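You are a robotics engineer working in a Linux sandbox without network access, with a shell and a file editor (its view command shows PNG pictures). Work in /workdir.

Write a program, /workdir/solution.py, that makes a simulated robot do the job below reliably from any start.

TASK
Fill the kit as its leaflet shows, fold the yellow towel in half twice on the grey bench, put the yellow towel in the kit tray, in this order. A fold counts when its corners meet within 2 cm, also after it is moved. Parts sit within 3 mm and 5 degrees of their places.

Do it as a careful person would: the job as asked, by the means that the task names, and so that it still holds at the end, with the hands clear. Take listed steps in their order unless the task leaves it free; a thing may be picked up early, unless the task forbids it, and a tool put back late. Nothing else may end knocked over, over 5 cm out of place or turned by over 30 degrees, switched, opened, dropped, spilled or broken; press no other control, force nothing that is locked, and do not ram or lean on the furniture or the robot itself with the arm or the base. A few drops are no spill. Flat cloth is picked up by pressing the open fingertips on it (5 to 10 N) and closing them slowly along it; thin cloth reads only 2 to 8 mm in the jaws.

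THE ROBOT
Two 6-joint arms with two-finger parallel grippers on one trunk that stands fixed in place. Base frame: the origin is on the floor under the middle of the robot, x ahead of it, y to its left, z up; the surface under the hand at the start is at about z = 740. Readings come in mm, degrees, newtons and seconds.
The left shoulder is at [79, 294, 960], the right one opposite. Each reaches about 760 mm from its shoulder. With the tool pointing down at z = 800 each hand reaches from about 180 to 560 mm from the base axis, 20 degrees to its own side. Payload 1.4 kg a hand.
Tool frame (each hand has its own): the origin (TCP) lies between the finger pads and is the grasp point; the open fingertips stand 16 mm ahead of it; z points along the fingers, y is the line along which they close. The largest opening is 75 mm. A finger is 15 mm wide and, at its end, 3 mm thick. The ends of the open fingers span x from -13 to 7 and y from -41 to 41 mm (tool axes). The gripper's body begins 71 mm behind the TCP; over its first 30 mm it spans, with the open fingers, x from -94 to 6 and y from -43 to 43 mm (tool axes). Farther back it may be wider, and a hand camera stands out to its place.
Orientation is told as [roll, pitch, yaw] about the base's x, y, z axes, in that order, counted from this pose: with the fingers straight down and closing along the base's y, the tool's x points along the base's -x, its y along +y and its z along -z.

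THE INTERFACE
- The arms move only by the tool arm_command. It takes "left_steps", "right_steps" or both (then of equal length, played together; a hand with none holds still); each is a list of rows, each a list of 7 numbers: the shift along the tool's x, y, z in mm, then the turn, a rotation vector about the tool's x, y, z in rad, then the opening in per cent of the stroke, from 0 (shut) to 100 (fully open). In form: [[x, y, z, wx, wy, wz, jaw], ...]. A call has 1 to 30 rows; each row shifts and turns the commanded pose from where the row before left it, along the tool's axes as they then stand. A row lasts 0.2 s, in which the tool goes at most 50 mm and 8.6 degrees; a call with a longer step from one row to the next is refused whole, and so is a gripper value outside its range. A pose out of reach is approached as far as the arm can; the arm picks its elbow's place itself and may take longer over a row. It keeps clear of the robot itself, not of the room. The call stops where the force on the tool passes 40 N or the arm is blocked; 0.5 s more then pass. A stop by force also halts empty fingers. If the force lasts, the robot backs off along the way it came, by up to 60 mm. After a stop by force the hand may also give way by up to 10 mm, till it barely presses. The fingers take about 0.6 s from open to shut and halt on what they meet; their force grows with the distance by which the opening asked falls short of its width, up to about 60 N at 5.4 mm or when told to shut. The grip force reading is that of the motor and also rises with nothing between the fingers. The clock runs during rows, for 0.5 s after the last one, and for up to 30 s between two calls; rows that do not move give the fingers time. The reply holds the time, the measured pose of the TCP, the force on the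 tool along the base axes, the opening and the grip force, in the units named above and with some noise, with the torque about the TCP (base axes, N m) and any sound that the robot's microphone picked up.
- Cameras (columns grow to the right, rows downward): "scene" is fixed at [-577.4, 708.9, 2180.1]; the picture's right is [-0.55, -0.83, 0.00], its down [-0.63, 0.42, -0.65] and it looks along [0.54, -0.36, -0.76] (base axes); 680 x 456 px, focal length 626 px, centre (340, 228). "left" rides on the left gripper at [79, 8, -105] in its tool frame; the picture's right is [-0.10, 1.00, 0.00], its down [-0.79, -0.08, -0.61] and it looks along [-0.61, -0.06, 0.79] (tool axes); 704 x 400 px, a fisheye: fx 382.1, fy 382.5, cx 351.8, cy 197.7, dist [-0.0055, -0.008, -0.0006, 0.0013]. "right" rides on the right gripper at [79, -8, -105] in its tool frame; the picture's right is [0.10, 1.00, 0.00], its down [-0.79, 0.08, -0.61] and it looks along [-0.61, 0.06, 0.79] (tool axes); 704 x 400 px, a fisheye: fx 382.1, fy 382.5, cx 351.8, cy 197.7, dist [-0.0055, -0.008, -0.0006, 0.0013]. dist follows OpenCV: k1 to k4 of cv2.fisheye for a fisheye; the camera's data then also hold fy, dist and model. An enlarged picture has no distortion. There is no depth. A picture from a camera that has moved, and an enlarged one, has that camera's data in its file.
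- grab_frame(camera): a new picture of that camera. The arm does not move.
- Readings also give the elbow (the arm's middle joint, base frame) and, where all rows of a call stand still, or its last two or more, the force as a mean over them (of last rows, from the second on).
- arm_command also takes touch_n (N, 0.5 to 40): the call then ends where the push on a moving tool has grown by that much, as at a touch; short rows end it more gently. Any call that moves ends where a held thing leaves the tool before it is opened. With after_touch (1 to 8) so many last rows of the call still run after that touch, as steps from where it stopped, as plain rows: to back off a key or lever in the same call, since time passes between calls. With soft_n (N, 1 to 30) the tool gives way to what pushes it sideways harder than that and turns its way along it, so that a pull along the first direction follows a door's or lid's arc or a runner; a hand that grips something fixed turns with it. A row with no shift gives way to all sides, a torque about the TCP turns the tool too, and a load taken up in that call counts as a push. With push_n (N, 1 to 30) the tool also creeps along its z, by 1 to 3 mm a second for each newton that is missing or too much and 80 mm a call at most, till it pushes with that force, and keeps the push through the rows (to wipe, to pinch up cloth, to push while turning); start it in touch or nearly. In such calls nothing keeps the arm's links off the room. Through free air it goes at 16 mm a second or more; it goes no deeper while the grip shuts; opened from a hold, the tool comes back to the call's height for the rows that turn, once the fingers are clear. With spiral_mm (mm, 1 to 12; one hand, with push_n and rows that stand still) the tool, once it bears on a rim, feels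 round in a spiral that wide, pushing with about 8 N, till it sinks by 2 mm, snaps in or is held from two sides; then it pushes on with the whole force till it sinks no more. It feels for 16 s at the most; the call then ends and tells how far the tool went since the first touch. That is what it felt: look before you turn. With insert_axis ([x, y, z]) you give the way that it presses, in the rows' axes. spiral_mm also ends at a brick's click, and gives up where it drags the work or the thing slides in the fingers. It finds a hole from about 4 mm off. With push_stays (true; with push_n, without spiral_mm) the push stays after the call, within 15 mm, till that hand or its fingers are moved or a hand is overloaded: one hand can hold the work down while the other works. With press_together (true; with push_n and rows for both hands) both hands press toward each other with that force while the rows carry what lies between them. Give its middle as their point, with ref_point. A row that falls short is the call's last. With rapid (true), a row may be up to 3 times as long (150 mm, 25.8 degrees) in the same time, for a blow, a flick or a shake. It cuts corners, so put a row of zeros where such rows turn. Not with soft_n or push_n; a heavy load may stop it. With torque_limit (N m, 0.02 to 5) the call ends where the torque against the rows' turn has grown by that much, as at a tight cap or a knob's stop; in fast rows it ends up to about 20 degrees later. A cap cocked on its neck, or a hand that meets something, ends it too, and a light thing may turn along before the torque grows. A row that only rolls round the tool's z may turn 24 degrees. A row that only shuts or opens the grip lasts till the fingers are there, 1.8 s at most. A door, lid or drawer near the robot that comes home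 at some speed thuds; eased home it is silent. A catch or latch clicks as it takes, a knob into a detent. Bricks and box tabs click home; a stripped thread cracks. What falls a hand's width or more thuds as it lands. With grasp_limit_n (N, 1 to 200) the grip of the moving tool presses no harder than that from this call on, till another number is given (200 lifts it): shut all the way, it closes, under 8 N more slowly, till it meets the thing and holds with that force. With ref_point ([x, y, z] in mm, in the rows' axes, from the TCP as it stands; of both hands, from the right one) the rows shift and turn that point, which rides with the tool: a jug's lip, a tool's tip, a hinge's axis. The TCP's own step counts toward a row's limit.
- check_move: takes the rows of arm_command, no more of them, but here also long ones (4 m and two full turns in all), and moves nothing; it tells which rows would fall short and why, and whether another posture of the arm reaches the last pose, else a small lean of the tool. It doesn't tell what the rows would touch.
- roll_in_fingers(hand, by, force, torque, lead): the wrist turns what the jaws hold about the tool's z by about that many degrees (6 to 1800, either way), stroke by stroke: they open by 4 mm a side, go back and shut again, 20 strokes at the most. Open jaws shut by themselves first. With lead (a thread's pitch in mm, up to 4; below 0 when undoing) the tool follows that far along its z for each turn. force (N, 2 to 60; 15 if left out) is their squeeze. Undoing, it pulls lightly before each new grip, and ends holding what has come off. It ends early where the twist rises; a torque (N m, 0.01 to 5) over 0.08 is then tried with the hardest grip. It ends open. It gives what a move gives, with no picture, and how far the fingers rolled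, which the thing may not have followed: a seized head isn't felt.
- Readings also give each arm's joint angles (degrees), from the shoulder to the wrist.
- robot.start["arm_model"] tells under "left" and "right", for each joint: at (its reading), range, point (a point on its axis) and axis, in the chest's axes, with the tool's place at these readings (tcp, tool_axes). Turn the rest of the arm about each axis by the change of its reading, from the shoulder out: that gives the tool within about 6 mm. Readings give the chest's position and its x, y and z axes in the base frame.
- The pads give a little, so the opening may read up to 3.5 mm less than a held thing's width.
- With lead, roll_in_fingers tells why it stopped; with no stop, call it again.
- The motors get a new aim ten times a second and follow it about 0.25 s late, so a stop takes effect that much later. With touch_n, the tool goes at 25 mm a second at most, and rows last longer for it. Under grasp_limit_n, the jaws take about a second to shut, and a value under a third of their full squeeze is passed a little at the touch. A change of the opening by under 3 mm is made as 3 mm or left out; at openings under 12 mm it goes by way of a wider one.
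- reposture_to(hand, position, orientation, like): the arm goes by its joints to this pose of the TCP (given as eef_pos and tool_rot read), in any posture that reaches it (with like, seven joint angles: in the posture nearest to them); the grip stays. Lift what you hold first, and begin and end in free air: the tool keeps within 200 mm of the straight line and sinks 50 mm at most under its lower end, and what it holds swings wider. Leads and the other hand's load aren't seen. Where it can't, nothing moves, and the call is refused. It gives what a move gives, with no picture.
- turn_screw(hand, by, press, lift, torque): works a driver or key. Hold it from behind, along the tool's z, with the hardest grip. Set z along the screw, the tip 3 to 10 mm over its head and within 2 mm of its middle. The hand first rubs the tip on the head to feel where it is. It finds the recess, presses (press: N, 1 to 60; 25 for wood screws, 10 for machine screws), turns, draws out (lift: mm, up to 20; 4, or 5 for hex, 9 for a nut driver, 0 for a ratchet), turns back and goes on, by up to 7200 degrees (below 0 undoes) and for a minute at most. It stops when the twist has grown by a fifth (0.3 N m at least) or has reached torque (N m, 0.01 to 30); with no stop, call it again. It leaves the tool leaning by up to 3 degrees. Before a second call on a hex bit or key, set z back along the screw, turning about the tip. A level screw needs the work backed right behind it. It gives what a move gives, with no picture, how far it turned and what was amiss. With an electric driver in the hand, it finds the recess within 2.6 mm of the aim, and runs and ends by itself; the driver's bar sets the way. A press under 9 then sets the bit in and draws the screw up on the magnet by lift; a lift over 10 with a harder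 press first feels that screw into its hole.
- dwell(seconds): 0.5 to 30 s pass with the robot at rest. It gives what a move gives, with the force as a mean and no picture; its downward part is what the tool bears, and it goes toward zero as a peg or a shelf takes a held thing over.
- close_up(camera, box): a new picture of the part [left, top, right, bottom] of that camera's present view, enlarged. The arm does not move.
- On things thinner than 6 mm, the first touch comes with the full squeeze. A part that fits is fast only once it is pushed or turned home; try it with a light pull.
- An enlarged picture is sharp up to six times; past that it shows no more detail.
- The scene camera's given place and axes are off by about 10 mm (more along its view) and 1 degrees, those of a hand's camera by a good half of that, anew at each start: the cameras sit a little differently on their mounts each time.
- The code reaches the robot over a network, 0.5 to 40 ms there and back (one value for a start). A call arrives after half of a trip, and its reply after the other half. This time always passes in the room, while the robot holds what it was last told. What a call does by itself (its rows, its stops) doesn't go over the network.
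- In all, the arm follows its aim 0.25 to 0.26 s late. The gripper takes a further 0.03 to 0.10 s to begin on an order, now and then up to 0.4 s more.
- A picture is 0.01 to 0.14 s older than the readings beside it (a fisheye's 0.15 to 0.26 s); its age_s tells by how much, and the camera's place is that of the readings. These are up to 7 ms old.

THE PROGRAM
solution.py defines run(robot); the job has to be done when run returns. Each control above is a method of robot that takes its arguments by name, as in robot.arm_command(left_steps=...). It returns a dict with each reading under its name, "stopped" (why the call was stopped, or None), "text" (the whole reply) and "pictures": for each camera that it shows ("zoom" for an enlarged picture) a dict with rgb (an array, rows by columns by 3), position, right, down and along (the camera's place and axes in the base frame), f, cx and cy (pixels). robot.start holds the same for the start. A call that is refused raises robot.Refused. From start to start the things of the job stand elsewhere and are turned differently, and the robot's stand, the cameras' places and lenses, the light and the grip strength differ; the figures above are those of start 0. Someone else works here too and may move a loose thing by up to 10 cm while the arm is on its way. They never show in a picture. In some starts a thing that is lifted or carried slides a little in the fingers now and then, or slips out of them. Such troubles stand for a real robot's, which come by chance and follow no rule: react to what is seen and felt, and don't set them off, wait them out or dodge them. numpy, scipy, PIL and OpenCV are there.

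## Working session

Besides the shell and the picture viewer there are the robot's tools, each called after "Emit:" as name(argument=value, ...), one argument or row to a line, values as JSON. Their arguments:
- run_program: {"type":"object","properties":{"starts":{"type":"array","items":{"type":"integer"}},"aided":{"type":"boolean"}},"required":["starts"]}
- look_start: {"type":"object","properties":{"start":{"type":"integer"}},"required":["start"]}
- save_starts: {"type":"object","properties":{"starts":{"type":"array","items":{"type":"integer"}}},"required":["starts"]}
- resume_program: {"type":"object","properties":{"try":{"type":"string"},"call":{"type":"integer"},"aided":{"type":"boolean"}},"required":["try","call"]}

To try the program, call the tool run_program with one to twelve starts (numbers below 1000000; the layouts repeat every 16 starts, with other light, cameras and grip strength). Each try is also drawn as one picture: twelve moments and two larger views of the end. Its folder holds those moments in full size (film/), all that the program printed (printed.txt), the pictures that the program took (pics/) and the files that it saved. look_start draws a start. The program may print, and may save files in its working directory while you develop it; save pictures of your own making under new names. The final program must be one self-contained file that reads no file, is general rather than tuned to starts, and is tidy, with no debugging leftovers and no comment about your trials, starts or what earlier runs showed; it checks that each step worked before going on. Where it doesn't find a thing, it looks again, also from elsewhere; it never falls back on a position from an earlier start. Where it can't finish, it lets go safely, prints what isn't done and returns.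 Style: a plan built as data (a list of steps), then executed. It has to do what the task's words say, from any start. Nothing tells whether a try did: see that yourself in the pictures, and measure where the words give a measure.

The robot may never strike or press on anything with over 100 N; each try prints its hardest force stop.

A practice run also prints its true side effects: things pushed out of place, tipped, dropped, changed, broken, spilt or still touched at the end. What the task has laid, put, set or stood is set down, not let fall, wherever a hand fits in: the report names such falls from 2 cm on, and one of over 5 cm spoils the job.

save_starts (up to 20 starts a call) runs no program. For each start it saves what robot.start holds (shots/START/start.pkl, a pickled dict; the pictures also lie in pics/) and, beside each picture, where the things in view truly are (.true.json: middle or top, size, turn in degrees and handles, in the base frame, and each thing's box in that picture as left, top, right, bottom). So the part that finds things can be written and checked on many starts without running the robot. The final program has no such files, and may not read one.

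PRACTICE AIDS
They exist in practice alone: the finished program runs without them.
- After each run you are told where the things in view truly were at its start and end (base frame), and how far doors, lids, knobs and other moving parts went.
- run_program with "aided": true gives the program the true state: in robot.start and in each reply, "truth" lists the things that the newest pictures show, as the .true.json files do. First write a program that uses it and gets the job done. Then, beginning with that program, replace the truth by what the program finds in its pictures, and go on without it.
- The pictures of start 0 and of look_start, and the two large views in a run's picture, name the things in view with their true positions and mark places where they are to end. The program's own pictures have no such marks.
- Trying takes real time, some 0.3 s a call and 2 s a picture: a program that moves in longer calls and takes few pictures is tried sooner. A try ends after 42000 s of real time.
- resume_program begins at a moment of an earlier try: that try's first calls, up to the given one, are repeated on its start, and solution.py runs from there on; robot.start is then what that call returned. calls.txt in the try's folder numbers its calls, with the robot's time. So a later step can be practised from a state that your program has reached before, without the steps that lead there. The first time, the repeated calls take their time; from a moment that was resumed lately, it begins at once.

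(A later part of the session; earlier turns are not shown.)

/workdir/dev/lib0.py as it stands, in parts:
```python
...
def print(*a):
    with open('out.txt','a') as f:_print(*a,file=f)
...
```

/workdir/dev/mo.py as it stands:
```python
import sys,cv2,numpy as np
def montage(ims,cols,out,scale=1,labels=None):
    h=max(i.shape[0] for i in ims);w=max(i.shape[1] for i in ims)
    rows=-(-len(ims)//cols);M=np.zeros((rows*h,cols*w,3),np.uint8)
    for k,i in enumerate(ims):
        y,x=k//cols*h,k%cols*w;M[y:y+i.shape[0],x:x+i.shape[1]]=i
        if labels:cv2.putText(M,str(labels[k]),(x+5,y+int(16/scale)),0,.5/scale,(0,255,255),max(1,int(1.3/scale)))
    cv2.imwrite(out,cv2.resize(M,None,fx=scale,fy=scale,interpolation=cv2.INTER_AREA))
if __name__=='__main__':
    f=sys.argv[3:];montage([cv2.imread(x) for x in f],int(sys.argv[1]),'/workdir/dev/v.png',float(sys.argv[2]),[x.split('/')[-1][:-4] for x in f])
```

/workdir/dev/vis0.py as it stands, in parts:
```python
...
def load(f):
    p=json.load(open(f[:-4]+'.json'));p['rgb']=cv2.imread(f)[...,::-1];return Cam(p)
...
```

View /workdir/dev/v.png

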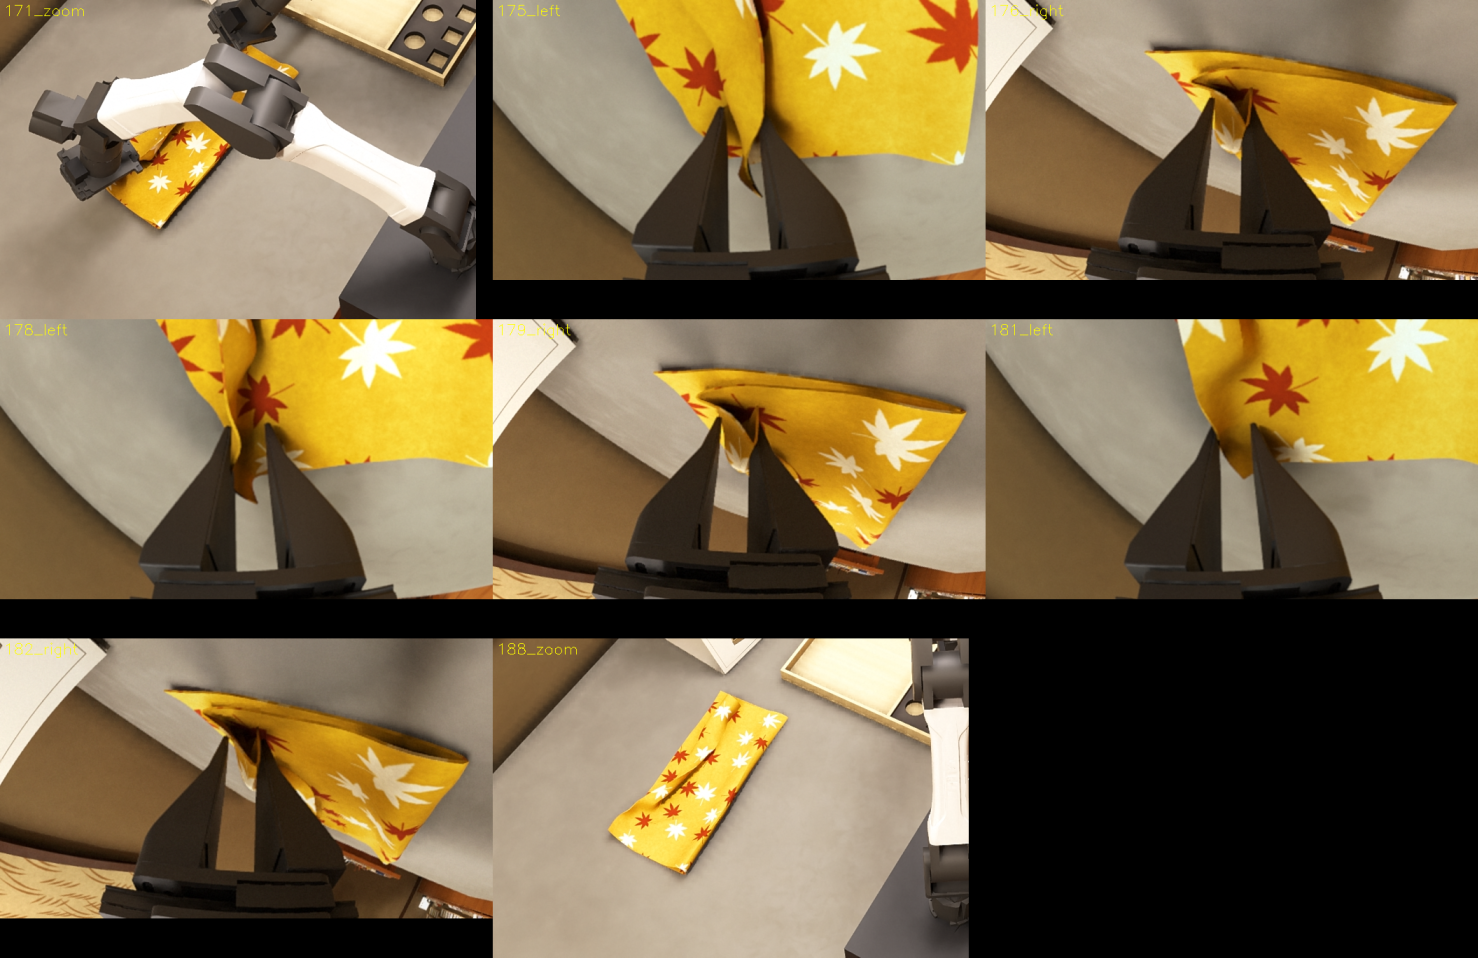

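View /workdir/runs/003_start15/pics/002_zoom.png

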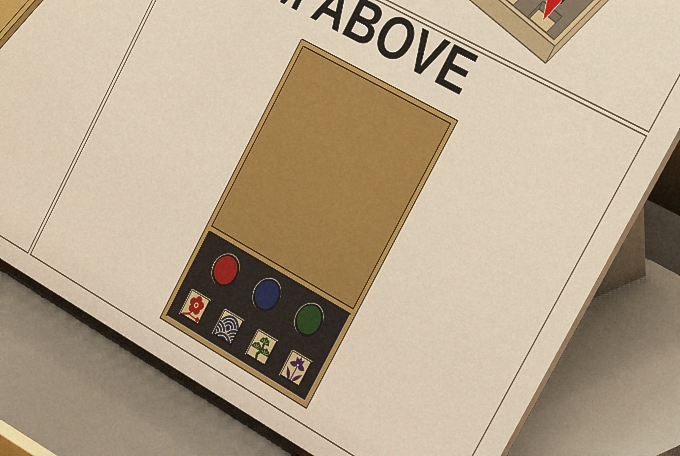

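```bash
cd /workdir && python3 - <<'E'
import pickle,json,numpy as np
np.set_printoptions(precision=2,suppress=True,linewidth=200)
S=pickle.load(open('shots/12/start.pkl','rb'))
print([k for k in S]); m=S['arm_model']['left']
for k in m: print(k,m[k])
print({k:(v if k!='rgb' else v.shape) for k,v in S['pictures']['left'].items()})
for s in range(16):
    T={}
    for c in ('scene','left','right'):
        for t in json.load(open(f'shots/{s}/pics/000_{c}.true.json'))['things']:
            if 'centre' in t:T[t['name']]=t
    o=[]
    for n,t in T.items():
        if 'stamp' in n or 'jar' in n:
            d=np.array(t['centre'][:2])-[60,-300];o.append(f"{n.split()[0][0]}{n.split()[-1][0]}:{np.hypot(*d):.0f}@{np.degrees(np.arctan2(d[1],d[0])):.0f}"+(f"/{t['yaw']:.0f}" if 'stamp' in n else ''))
    print(s,T['kit tray']['centre'][:2],T['kit tray']['yaw'],*o)
E
cat runs/017_start12/calls.txt | tail -32; cat dev/e3.py
```

```text
['stopped', 'text', 'clock', 'left_eef_pos', 'left_tool_rot', 'left_ft_force', 'left_wrist_torque', 'left_width', 'left_grip_force', 'left_joint angles', 'left_elbow', 'right_eef_pos', 'right_tool_rot', 'right_ft_force', 'right_wrist_torque', 'right_width', 'right_grip_force', 'right_joint angles', 'right_elbow', 'chest position', 'chest axes', 'pictures', 'arm_model']
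at [34.61, 21.8, 0.0, 83.57, 74.54, 89.72, 34.31]
range [[-148.0, 173.0], [-88.0, 118.0], [0.0, 0.0], [2.0, 175.0], [-88.0, 88.0], [2.0, 178.0], [-118.0, 118.0]]
point [[60.0, 300.0, -40.9], [76.4, 288.6, 0.0], [76.4, 288.6, 0.0], [157.1, 232.9, 245.1], [364.7, 89.7, 238.0], [397.3, 67.2, 164.1], [364.7, 89.5, 128.7]]
axis [[0.0, 0.0, -1.0], [0.568, 0.823, 0.0], [0.0, 0.0, 0.0], [0.568, 0.823, 0.0], [0.568, 0.823, 0.0], [0.823, -0.568, 0.0014], [0.0016, 0.0048, 1.0]]
slides [False, False, False, False, False, False, False]
tcp [320.5, 89.1, -2.2]
tool_axes [[-1.0, 0.0052, 0.0016], [0.0052, 1.0, -0.0048], [-0.0016, -0.0048, -1.0]]
{'position': array([ 241. ,   98.1, 1063.7]), 'right': array([ 0.1 ,  0.99, -0.  ]), 'down': array([ 0.79, -0.08,  0.61]), 'along': array([ 0.61, -0.07, -0.79]), 'f': 382.1, 'cx': 351.8, 'cy': 197.7, 'fy': 382.5, 'dist': array([-0.01, -0.01, -0.  ,  0.  ]), 'model': 'fisheye', 'age_s': 0.221, 'rgb': (400, 704, 3)}
0 [445.0, -5.0] -90.0 rs:331@20/6 bs:338@-1/167 gs:562@14/37 ps:256@2/147 rj:406@-6 bj:390@10 gj:456@10
1 [395.0, -5.0] -90.0 rs:501@12/-67 bs:305@26/156 gs:425@-8/-59 ps:251@4/82 rj:253@17 bj:481@3 gj:387@3
2 [240.0, -389.0] -135.0 rs:311@-81/-100 bs:292@-69/-99 gs:400@-91/-9 ps:341@-60/93 rj:241@-93 bj:431@-61 gj:214@-73
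3 [395.0, -155.0] -90.0 rs:440@-22/153 bs:310@-24/-110 gs:378@-8/-116 ps:226@-18/-157 rj:552@-11 bj:293@-8 gj:548@2
4 [395.0, -105.0] -90.0 rs:168@16/-29 bs:452@2/-136 gs:360@-14/-167 ps:163@-4/173 rj:294@-4 bj:274@-19 gj:505@-2
5 [395.0, -55.0] -90.0 rs:315@18/173 bs:234@-24/-114 gs:186@-9/126 ps:473@11/-83 rj:409@12 bj:329@0 gj:430@-1
6 [445.0, -205.0] -90.0 rs:276@-18/69 bs:545@-8/-72 gs:330@-18/176 ps:324@-34/167 rj:446@-19 bj:392@-33 gj:514@-16
7 [495.0, -5.0] -90.0 rs:397@-10/154 bs:518@11/-55 gs:596@4/27 ps:378@22/-72 rj:676@6 bj:487@2 gj:377@6
8 [395.0, -5.0] -90.0 rs:317@27/76 bs:492@-0/144 gs:470@12/-107 ps:186@-10/-58 rj:204@15 bj:298@-8 gj:374@19
9 [395.0, -55.0] -90.0 rs:448@-5/-142 bs:254@22/104 gs:474@7/134 ps:303@18/-15 rj:265@6 bj:371@7 gj:256@-9
10 [445.0, -155.0] -90.0 rs:270@-22/-28 bs:543@-8/-109 gs:513@-19/-115 ps:417@-28/57 rj:429@-5 bj:421@-15 gj:629@-8
11 [495.0, -55.0] -90.0 rs:512@-1/-174 bs:585@8/39 gs:369@-11/5 ps:381@4/77 rj:306@12 bj:613@-6 gj:452@5
12 [395.0, -105.0] -90.0 rs:491@-10/-145 bs:188@-21/-152 gs:388@-13/10 ps:427@-5/-20 rj:256@9 bj:283@-14 gj:421@3
13 [445.0, -55.0] -90.0 rs:673@12/-113 bs:304@18/11 gs:630@5/-31 ps:404@5/-54 rj:507@5 bj:441@-9 gj:302@3
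14 [445.0, -55.0] -90.0 rs:453@-8/20 bs:663@8/-113 gs:307@-5/-123 ps:277@11/19 rj:394@0 bj:374@12 gj:225@-6
15 [495.0, -105.0] -90.0 rs:555@-4/-79 bs:291@5/97 gs:654@6/-129 ps:313@-10/-96 rj:478@4 bj:367@-1 gj:448@-22
113 181.4 s arm_command
114 183.1 s arm_command
115 185.8 s arm_command
116 187.1 s arm_command
117 190.0 s arm_command
118 190.0 s grab_frame
119 190.0 s close_up
120 193.8 s arm_command
121 194.5 s arm_command
122 195.8 s arm_command
123 200.5 s arm_command
124 200.5 s grab_frame
125 201.4 s arm_command
126 203.5 s arm_command
127 204.2 s arm_command
128 206.0 s arm_command
129 209.9 s arm_command
130 209.9 s grab_frame
131 210.8 s arm_command
132 213.7 s arm_command
133 213.8 s close_up
134 217.1 s arm_command
135 217.1 s close_up
136 217.1 s grab_frame
137 217.1 s grab_frame
138 218.7 s arm_command
139 219.8 s arm_command
140 219.8 s grab_frame
141 219.8 s grab_frame
142 223.3 s arm_command
143 227.3 s arm_command
144 227.3 s close_up
def run(robot):
    b=Bot(robot);h='left'
    C=lambda i:np.array(b.truth('yellow towel')['own_corners'][i])
    b.go(right=([400,-105,800],tool(0)),hold=2,left=([300,560,900],tool(40)))
    for j in(100,50,0):
        b.cmd('right',[[0]*6+[j]]*2);b.look('right');print(b.st['right_width'])
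    b.go(right=([300,-300,900],tool(0)),jaw=100)
    def show():
        b.go(left=([260,100,930],tool(-40)),hold=1);scene(b,[430,400,740],260);say(b,h,'show')
    show()
    def drag(p,yaw,way,jaw=50):
        R=tool(yaw);pinch(b,h,p,R,jaw)
        b.go(left=[([p[0]+w[0],p[1]+w[1],758+w[2]],R) for w in way],step=25);say(b,h,'moved')
        b.cmd(h,[[0]*6+[50]]);b.go(left=(b.pose(h)[0]+[0,0,90],R));show()
    drag(C(2)[:2]+[-15,0],0,[(-30,0,60),(-120,0,60),(-170,0,15)])
    b.save()
```

```bash
cd /workdir/dev && python3 t3.py | grep -v '^    1[26]' ; python3 -c "
import pickle
S=pickle.load(open('../shots/12/start.pkl','rb'))
print(repr(S['left_eef_pos']),repr(S['left_tool_rot']),repr(S['left_joint angles']));p=S['pictures']['left'];print(p['position'].tolist(),p['right'].tolist(),p['dist'].tolist())
"; python3 mo.py 3 .7 $(ls ../runs/006_start12/pics/*right.png | tail -3) ../runs/003_start15/pics/013_right.png ../runs/003_start15/pics/014_zoom.png ../runs/003_start15/pics/003_zoom.png
```

```text
0 left fk [0.87 0.46 0.52] raw mean [-3.17 -0.14  2.35  0.91 -1.03  1.99] sd [2.07 3.31 1.1  0.52 0.56 0.16]
    21 rms [0.6  0.6  0.28 0.08 0.08 0.13] dq [ 0.1  -0.15 -0.18 -0.51  1.03  2.58] m [ 0.9 -1.4 -3.9 -0.   0.5  0.6] [ 0.1  0.   0.6  1.  -2.7 -1.3 -1.2  0.2 -0.9]
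0 right fk [0.47 0.35 0.46] raw mean [-2.26 -5.16  3.98  0.14 -0.49  0.82] sd [3.1  3.39 2.16 0.41 0.46 0.23]
    21 rms [0.47 0.62 0.43 0.11 0.12 0.11] dq [-0.35 -0.04  1.05 -0.75 -1.26 -0.44] m [ 5.7 -0.2 -4.8  0.3 -0.1 -0.7] [ 0.1 -0.   0.7  1.   1.9 -0.9  1.8 -0.4 -1.2]
5 left fk [0.53 0.75 0.62] raw mean [ 0.19 -7.34  4.32 -0.54 -0.73  2.42] sd [6.89 7.82 4.67 0.62 0.44 0.24]
    21 rms [0.54 0.58 0.31 0.1  0.08 0.14] dq [-0.01 -0.39  0.41 -1.75 -0.07  1.02] m [-12.9  -0.7  -1.9   0.    0.2  -1.6] [ 0.1  0.   0.5  1.  -5.8  1.4  1.2  0.3 -0.9]
5 right fk [0.62 0.44 0.46] raw mean [  1.95 -10.13  -0.14  -3.06   0.75  -0.32] sd [2.61 4.99 2.57 0.42 0.91 0.37]
    21 rms [0.61 0.62 0.45 0.1  0.12 0.18] dq [0.45 0.17 0.1  2.23 1.56 0.7 ] m [ 5.6  0.2 -1.4  0.2 -0.2  0.1] [ 0.   0.   0.8  0.6 11.3 -0.  -0.7 -0.3 -0.8]
9 left fk [0.85 0.48 0.58] raw mean [ -0.67 -20.75  -0.24  -1.9   -5.54  -3.98] sd [2.65 4.83 5.43 0.7  1.32 0.43]
    21 rms [0.75 0.59 0.46 0.15 0.09 0.14] dq [ 0.18 -0.58  0.96 -4.66  1.38 -3.65] m [-4.9  1.2  5.7  0.2 -0.3  0.8] [  0.1  -0.1   0.6   0.8 -16.4  -7.2   2.4   0.   -0.9]
9 right fk [0.63 0.48 0.59] raw mean [ 4.72 -2.7  -1.78 -2.86  1.13  2.72] sd [2.44 3.93 2.21 0.71 0.39 0.28]
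    21 rms [0.53 0.74 0.57 0.17 0.15 0.15] dq [ 0.68 -0.27 -0.05  2.8   1.6  -2.34] m [-3.1 -0.9  2.  -0.2 -0.2  0.1] [ 0.   0.   0.8  0.9 11.5  2.6  0.3 -0.2  0. ]
14 left fk [0.49 0.49 0.54] raw mean [ 2.19 -1.91 -9.01  0.38  0.06 -2.12] sd [1.52 2.61 1.47 0.74 0.66 0.26]
    21 rms [0.8  0.87 0.44 0.11 0.14 0.12] dq [-0.22 -0.24  0.26 -0.26 -0.42 -2.26] m [-1.8  1.3  8.3  1.1 -0.1 -0. ] [ 0.1  0.1  0.3  1.1  1.8 -2.5  1.2  0.2 -0.6]
14 right fk [0.49 0.51 0.31] raw mean [  4.47  -6.84 -11.37  -1.39   3.84   2.31] sd [5.02 7.22 4.36 1.73 0.46 0.41]
    21 rms [0.67 0.68 0.29 0.12 0.08 0.13] dq [-0.19 -0.24  0.56  4.12 -1.42 -2.93] m [ 0.9 -1.6  9.   0.  -0.1  0.3] [ 0.   0.1  0.7  0.7 21.1 -1.  -1.3 -0.3 -0.5]
[320.4, 89.2, 958.0] [-0.3, 0.1, -0.3] [34.6, 21.8, 0.0, 83.6, 74.5, 89.7, 34.3]
[241.0, 98.1, 1063.7] [0.102, 0.9948, -0.0036] [-0.0055, -0.008, -0.0006, 0.0013]
```

View /workdir/dev/v.png

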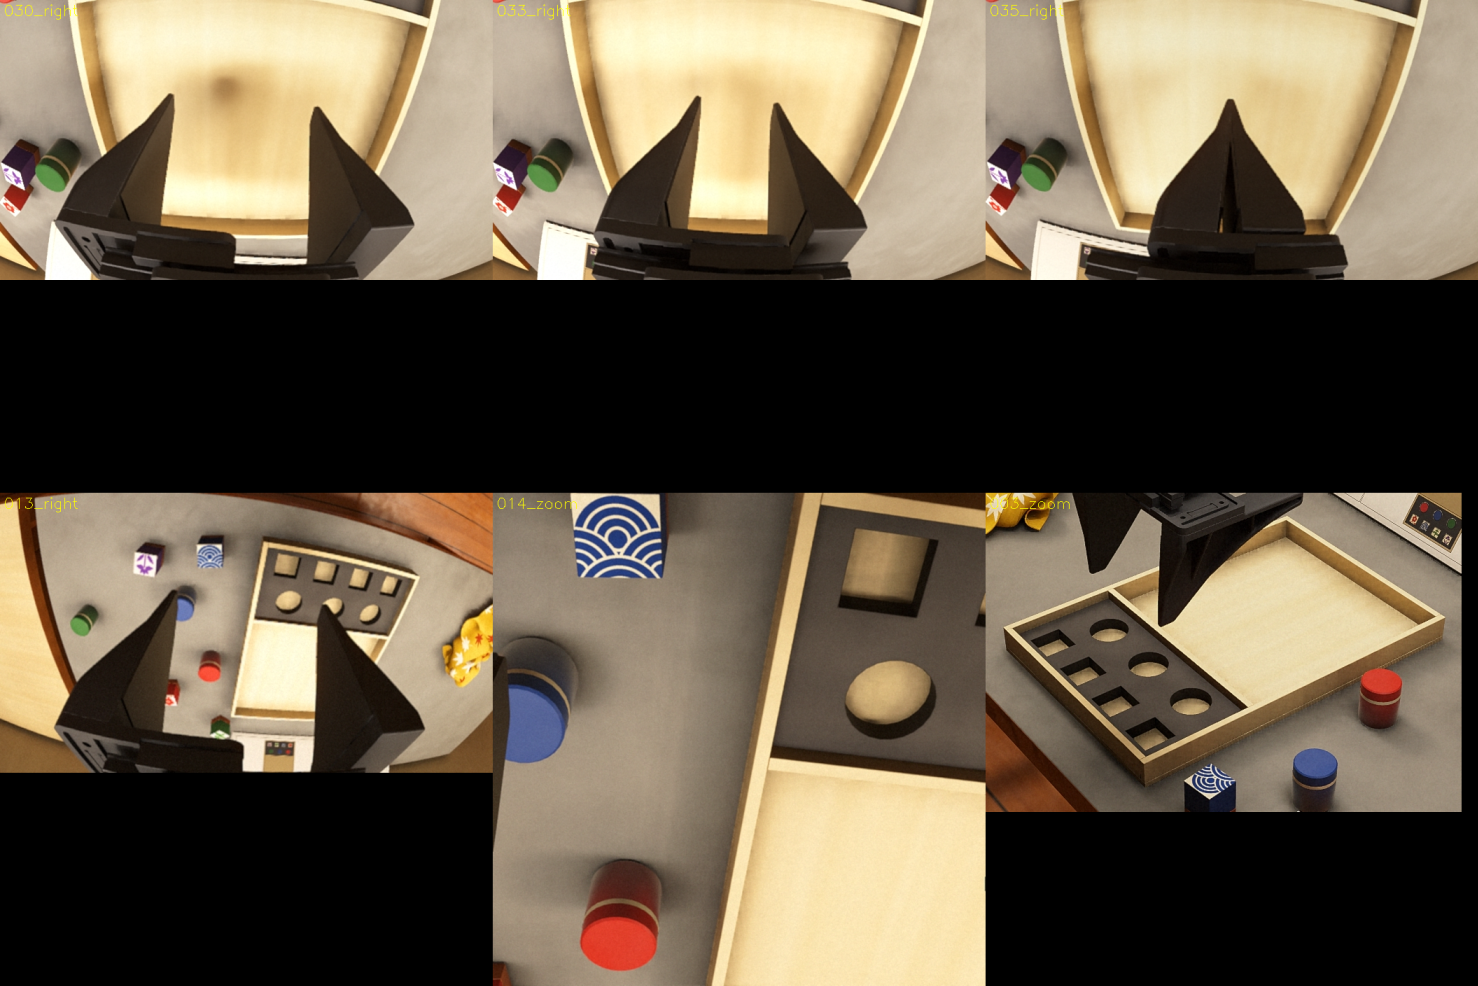

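```bash
cd /workdir && python3 - <<'E'
import json,glob,numpy as np
for s in range(16):
    N=set()
    for c in ('scene','left','right'):
        for t in json.load(open(f'shots/{s}/pics/000_{c}.true.json'))['things']: N.add(t['name'])
print(N)
E
python3 dev/mo.py 3 .75 shots/{7,13,14,15,10,11}/pics/000_right.png shots/{7,13,14}/pics/000_scene.png
```

```text
{'yellow towel', 'green ink jar', 'green pine stamp', 'purple iris stamp', 'kit tray', 'blue wave stamp', 'red plum stamp', 'blue ink jar', 'red ink jar', 'grey bench'}
```

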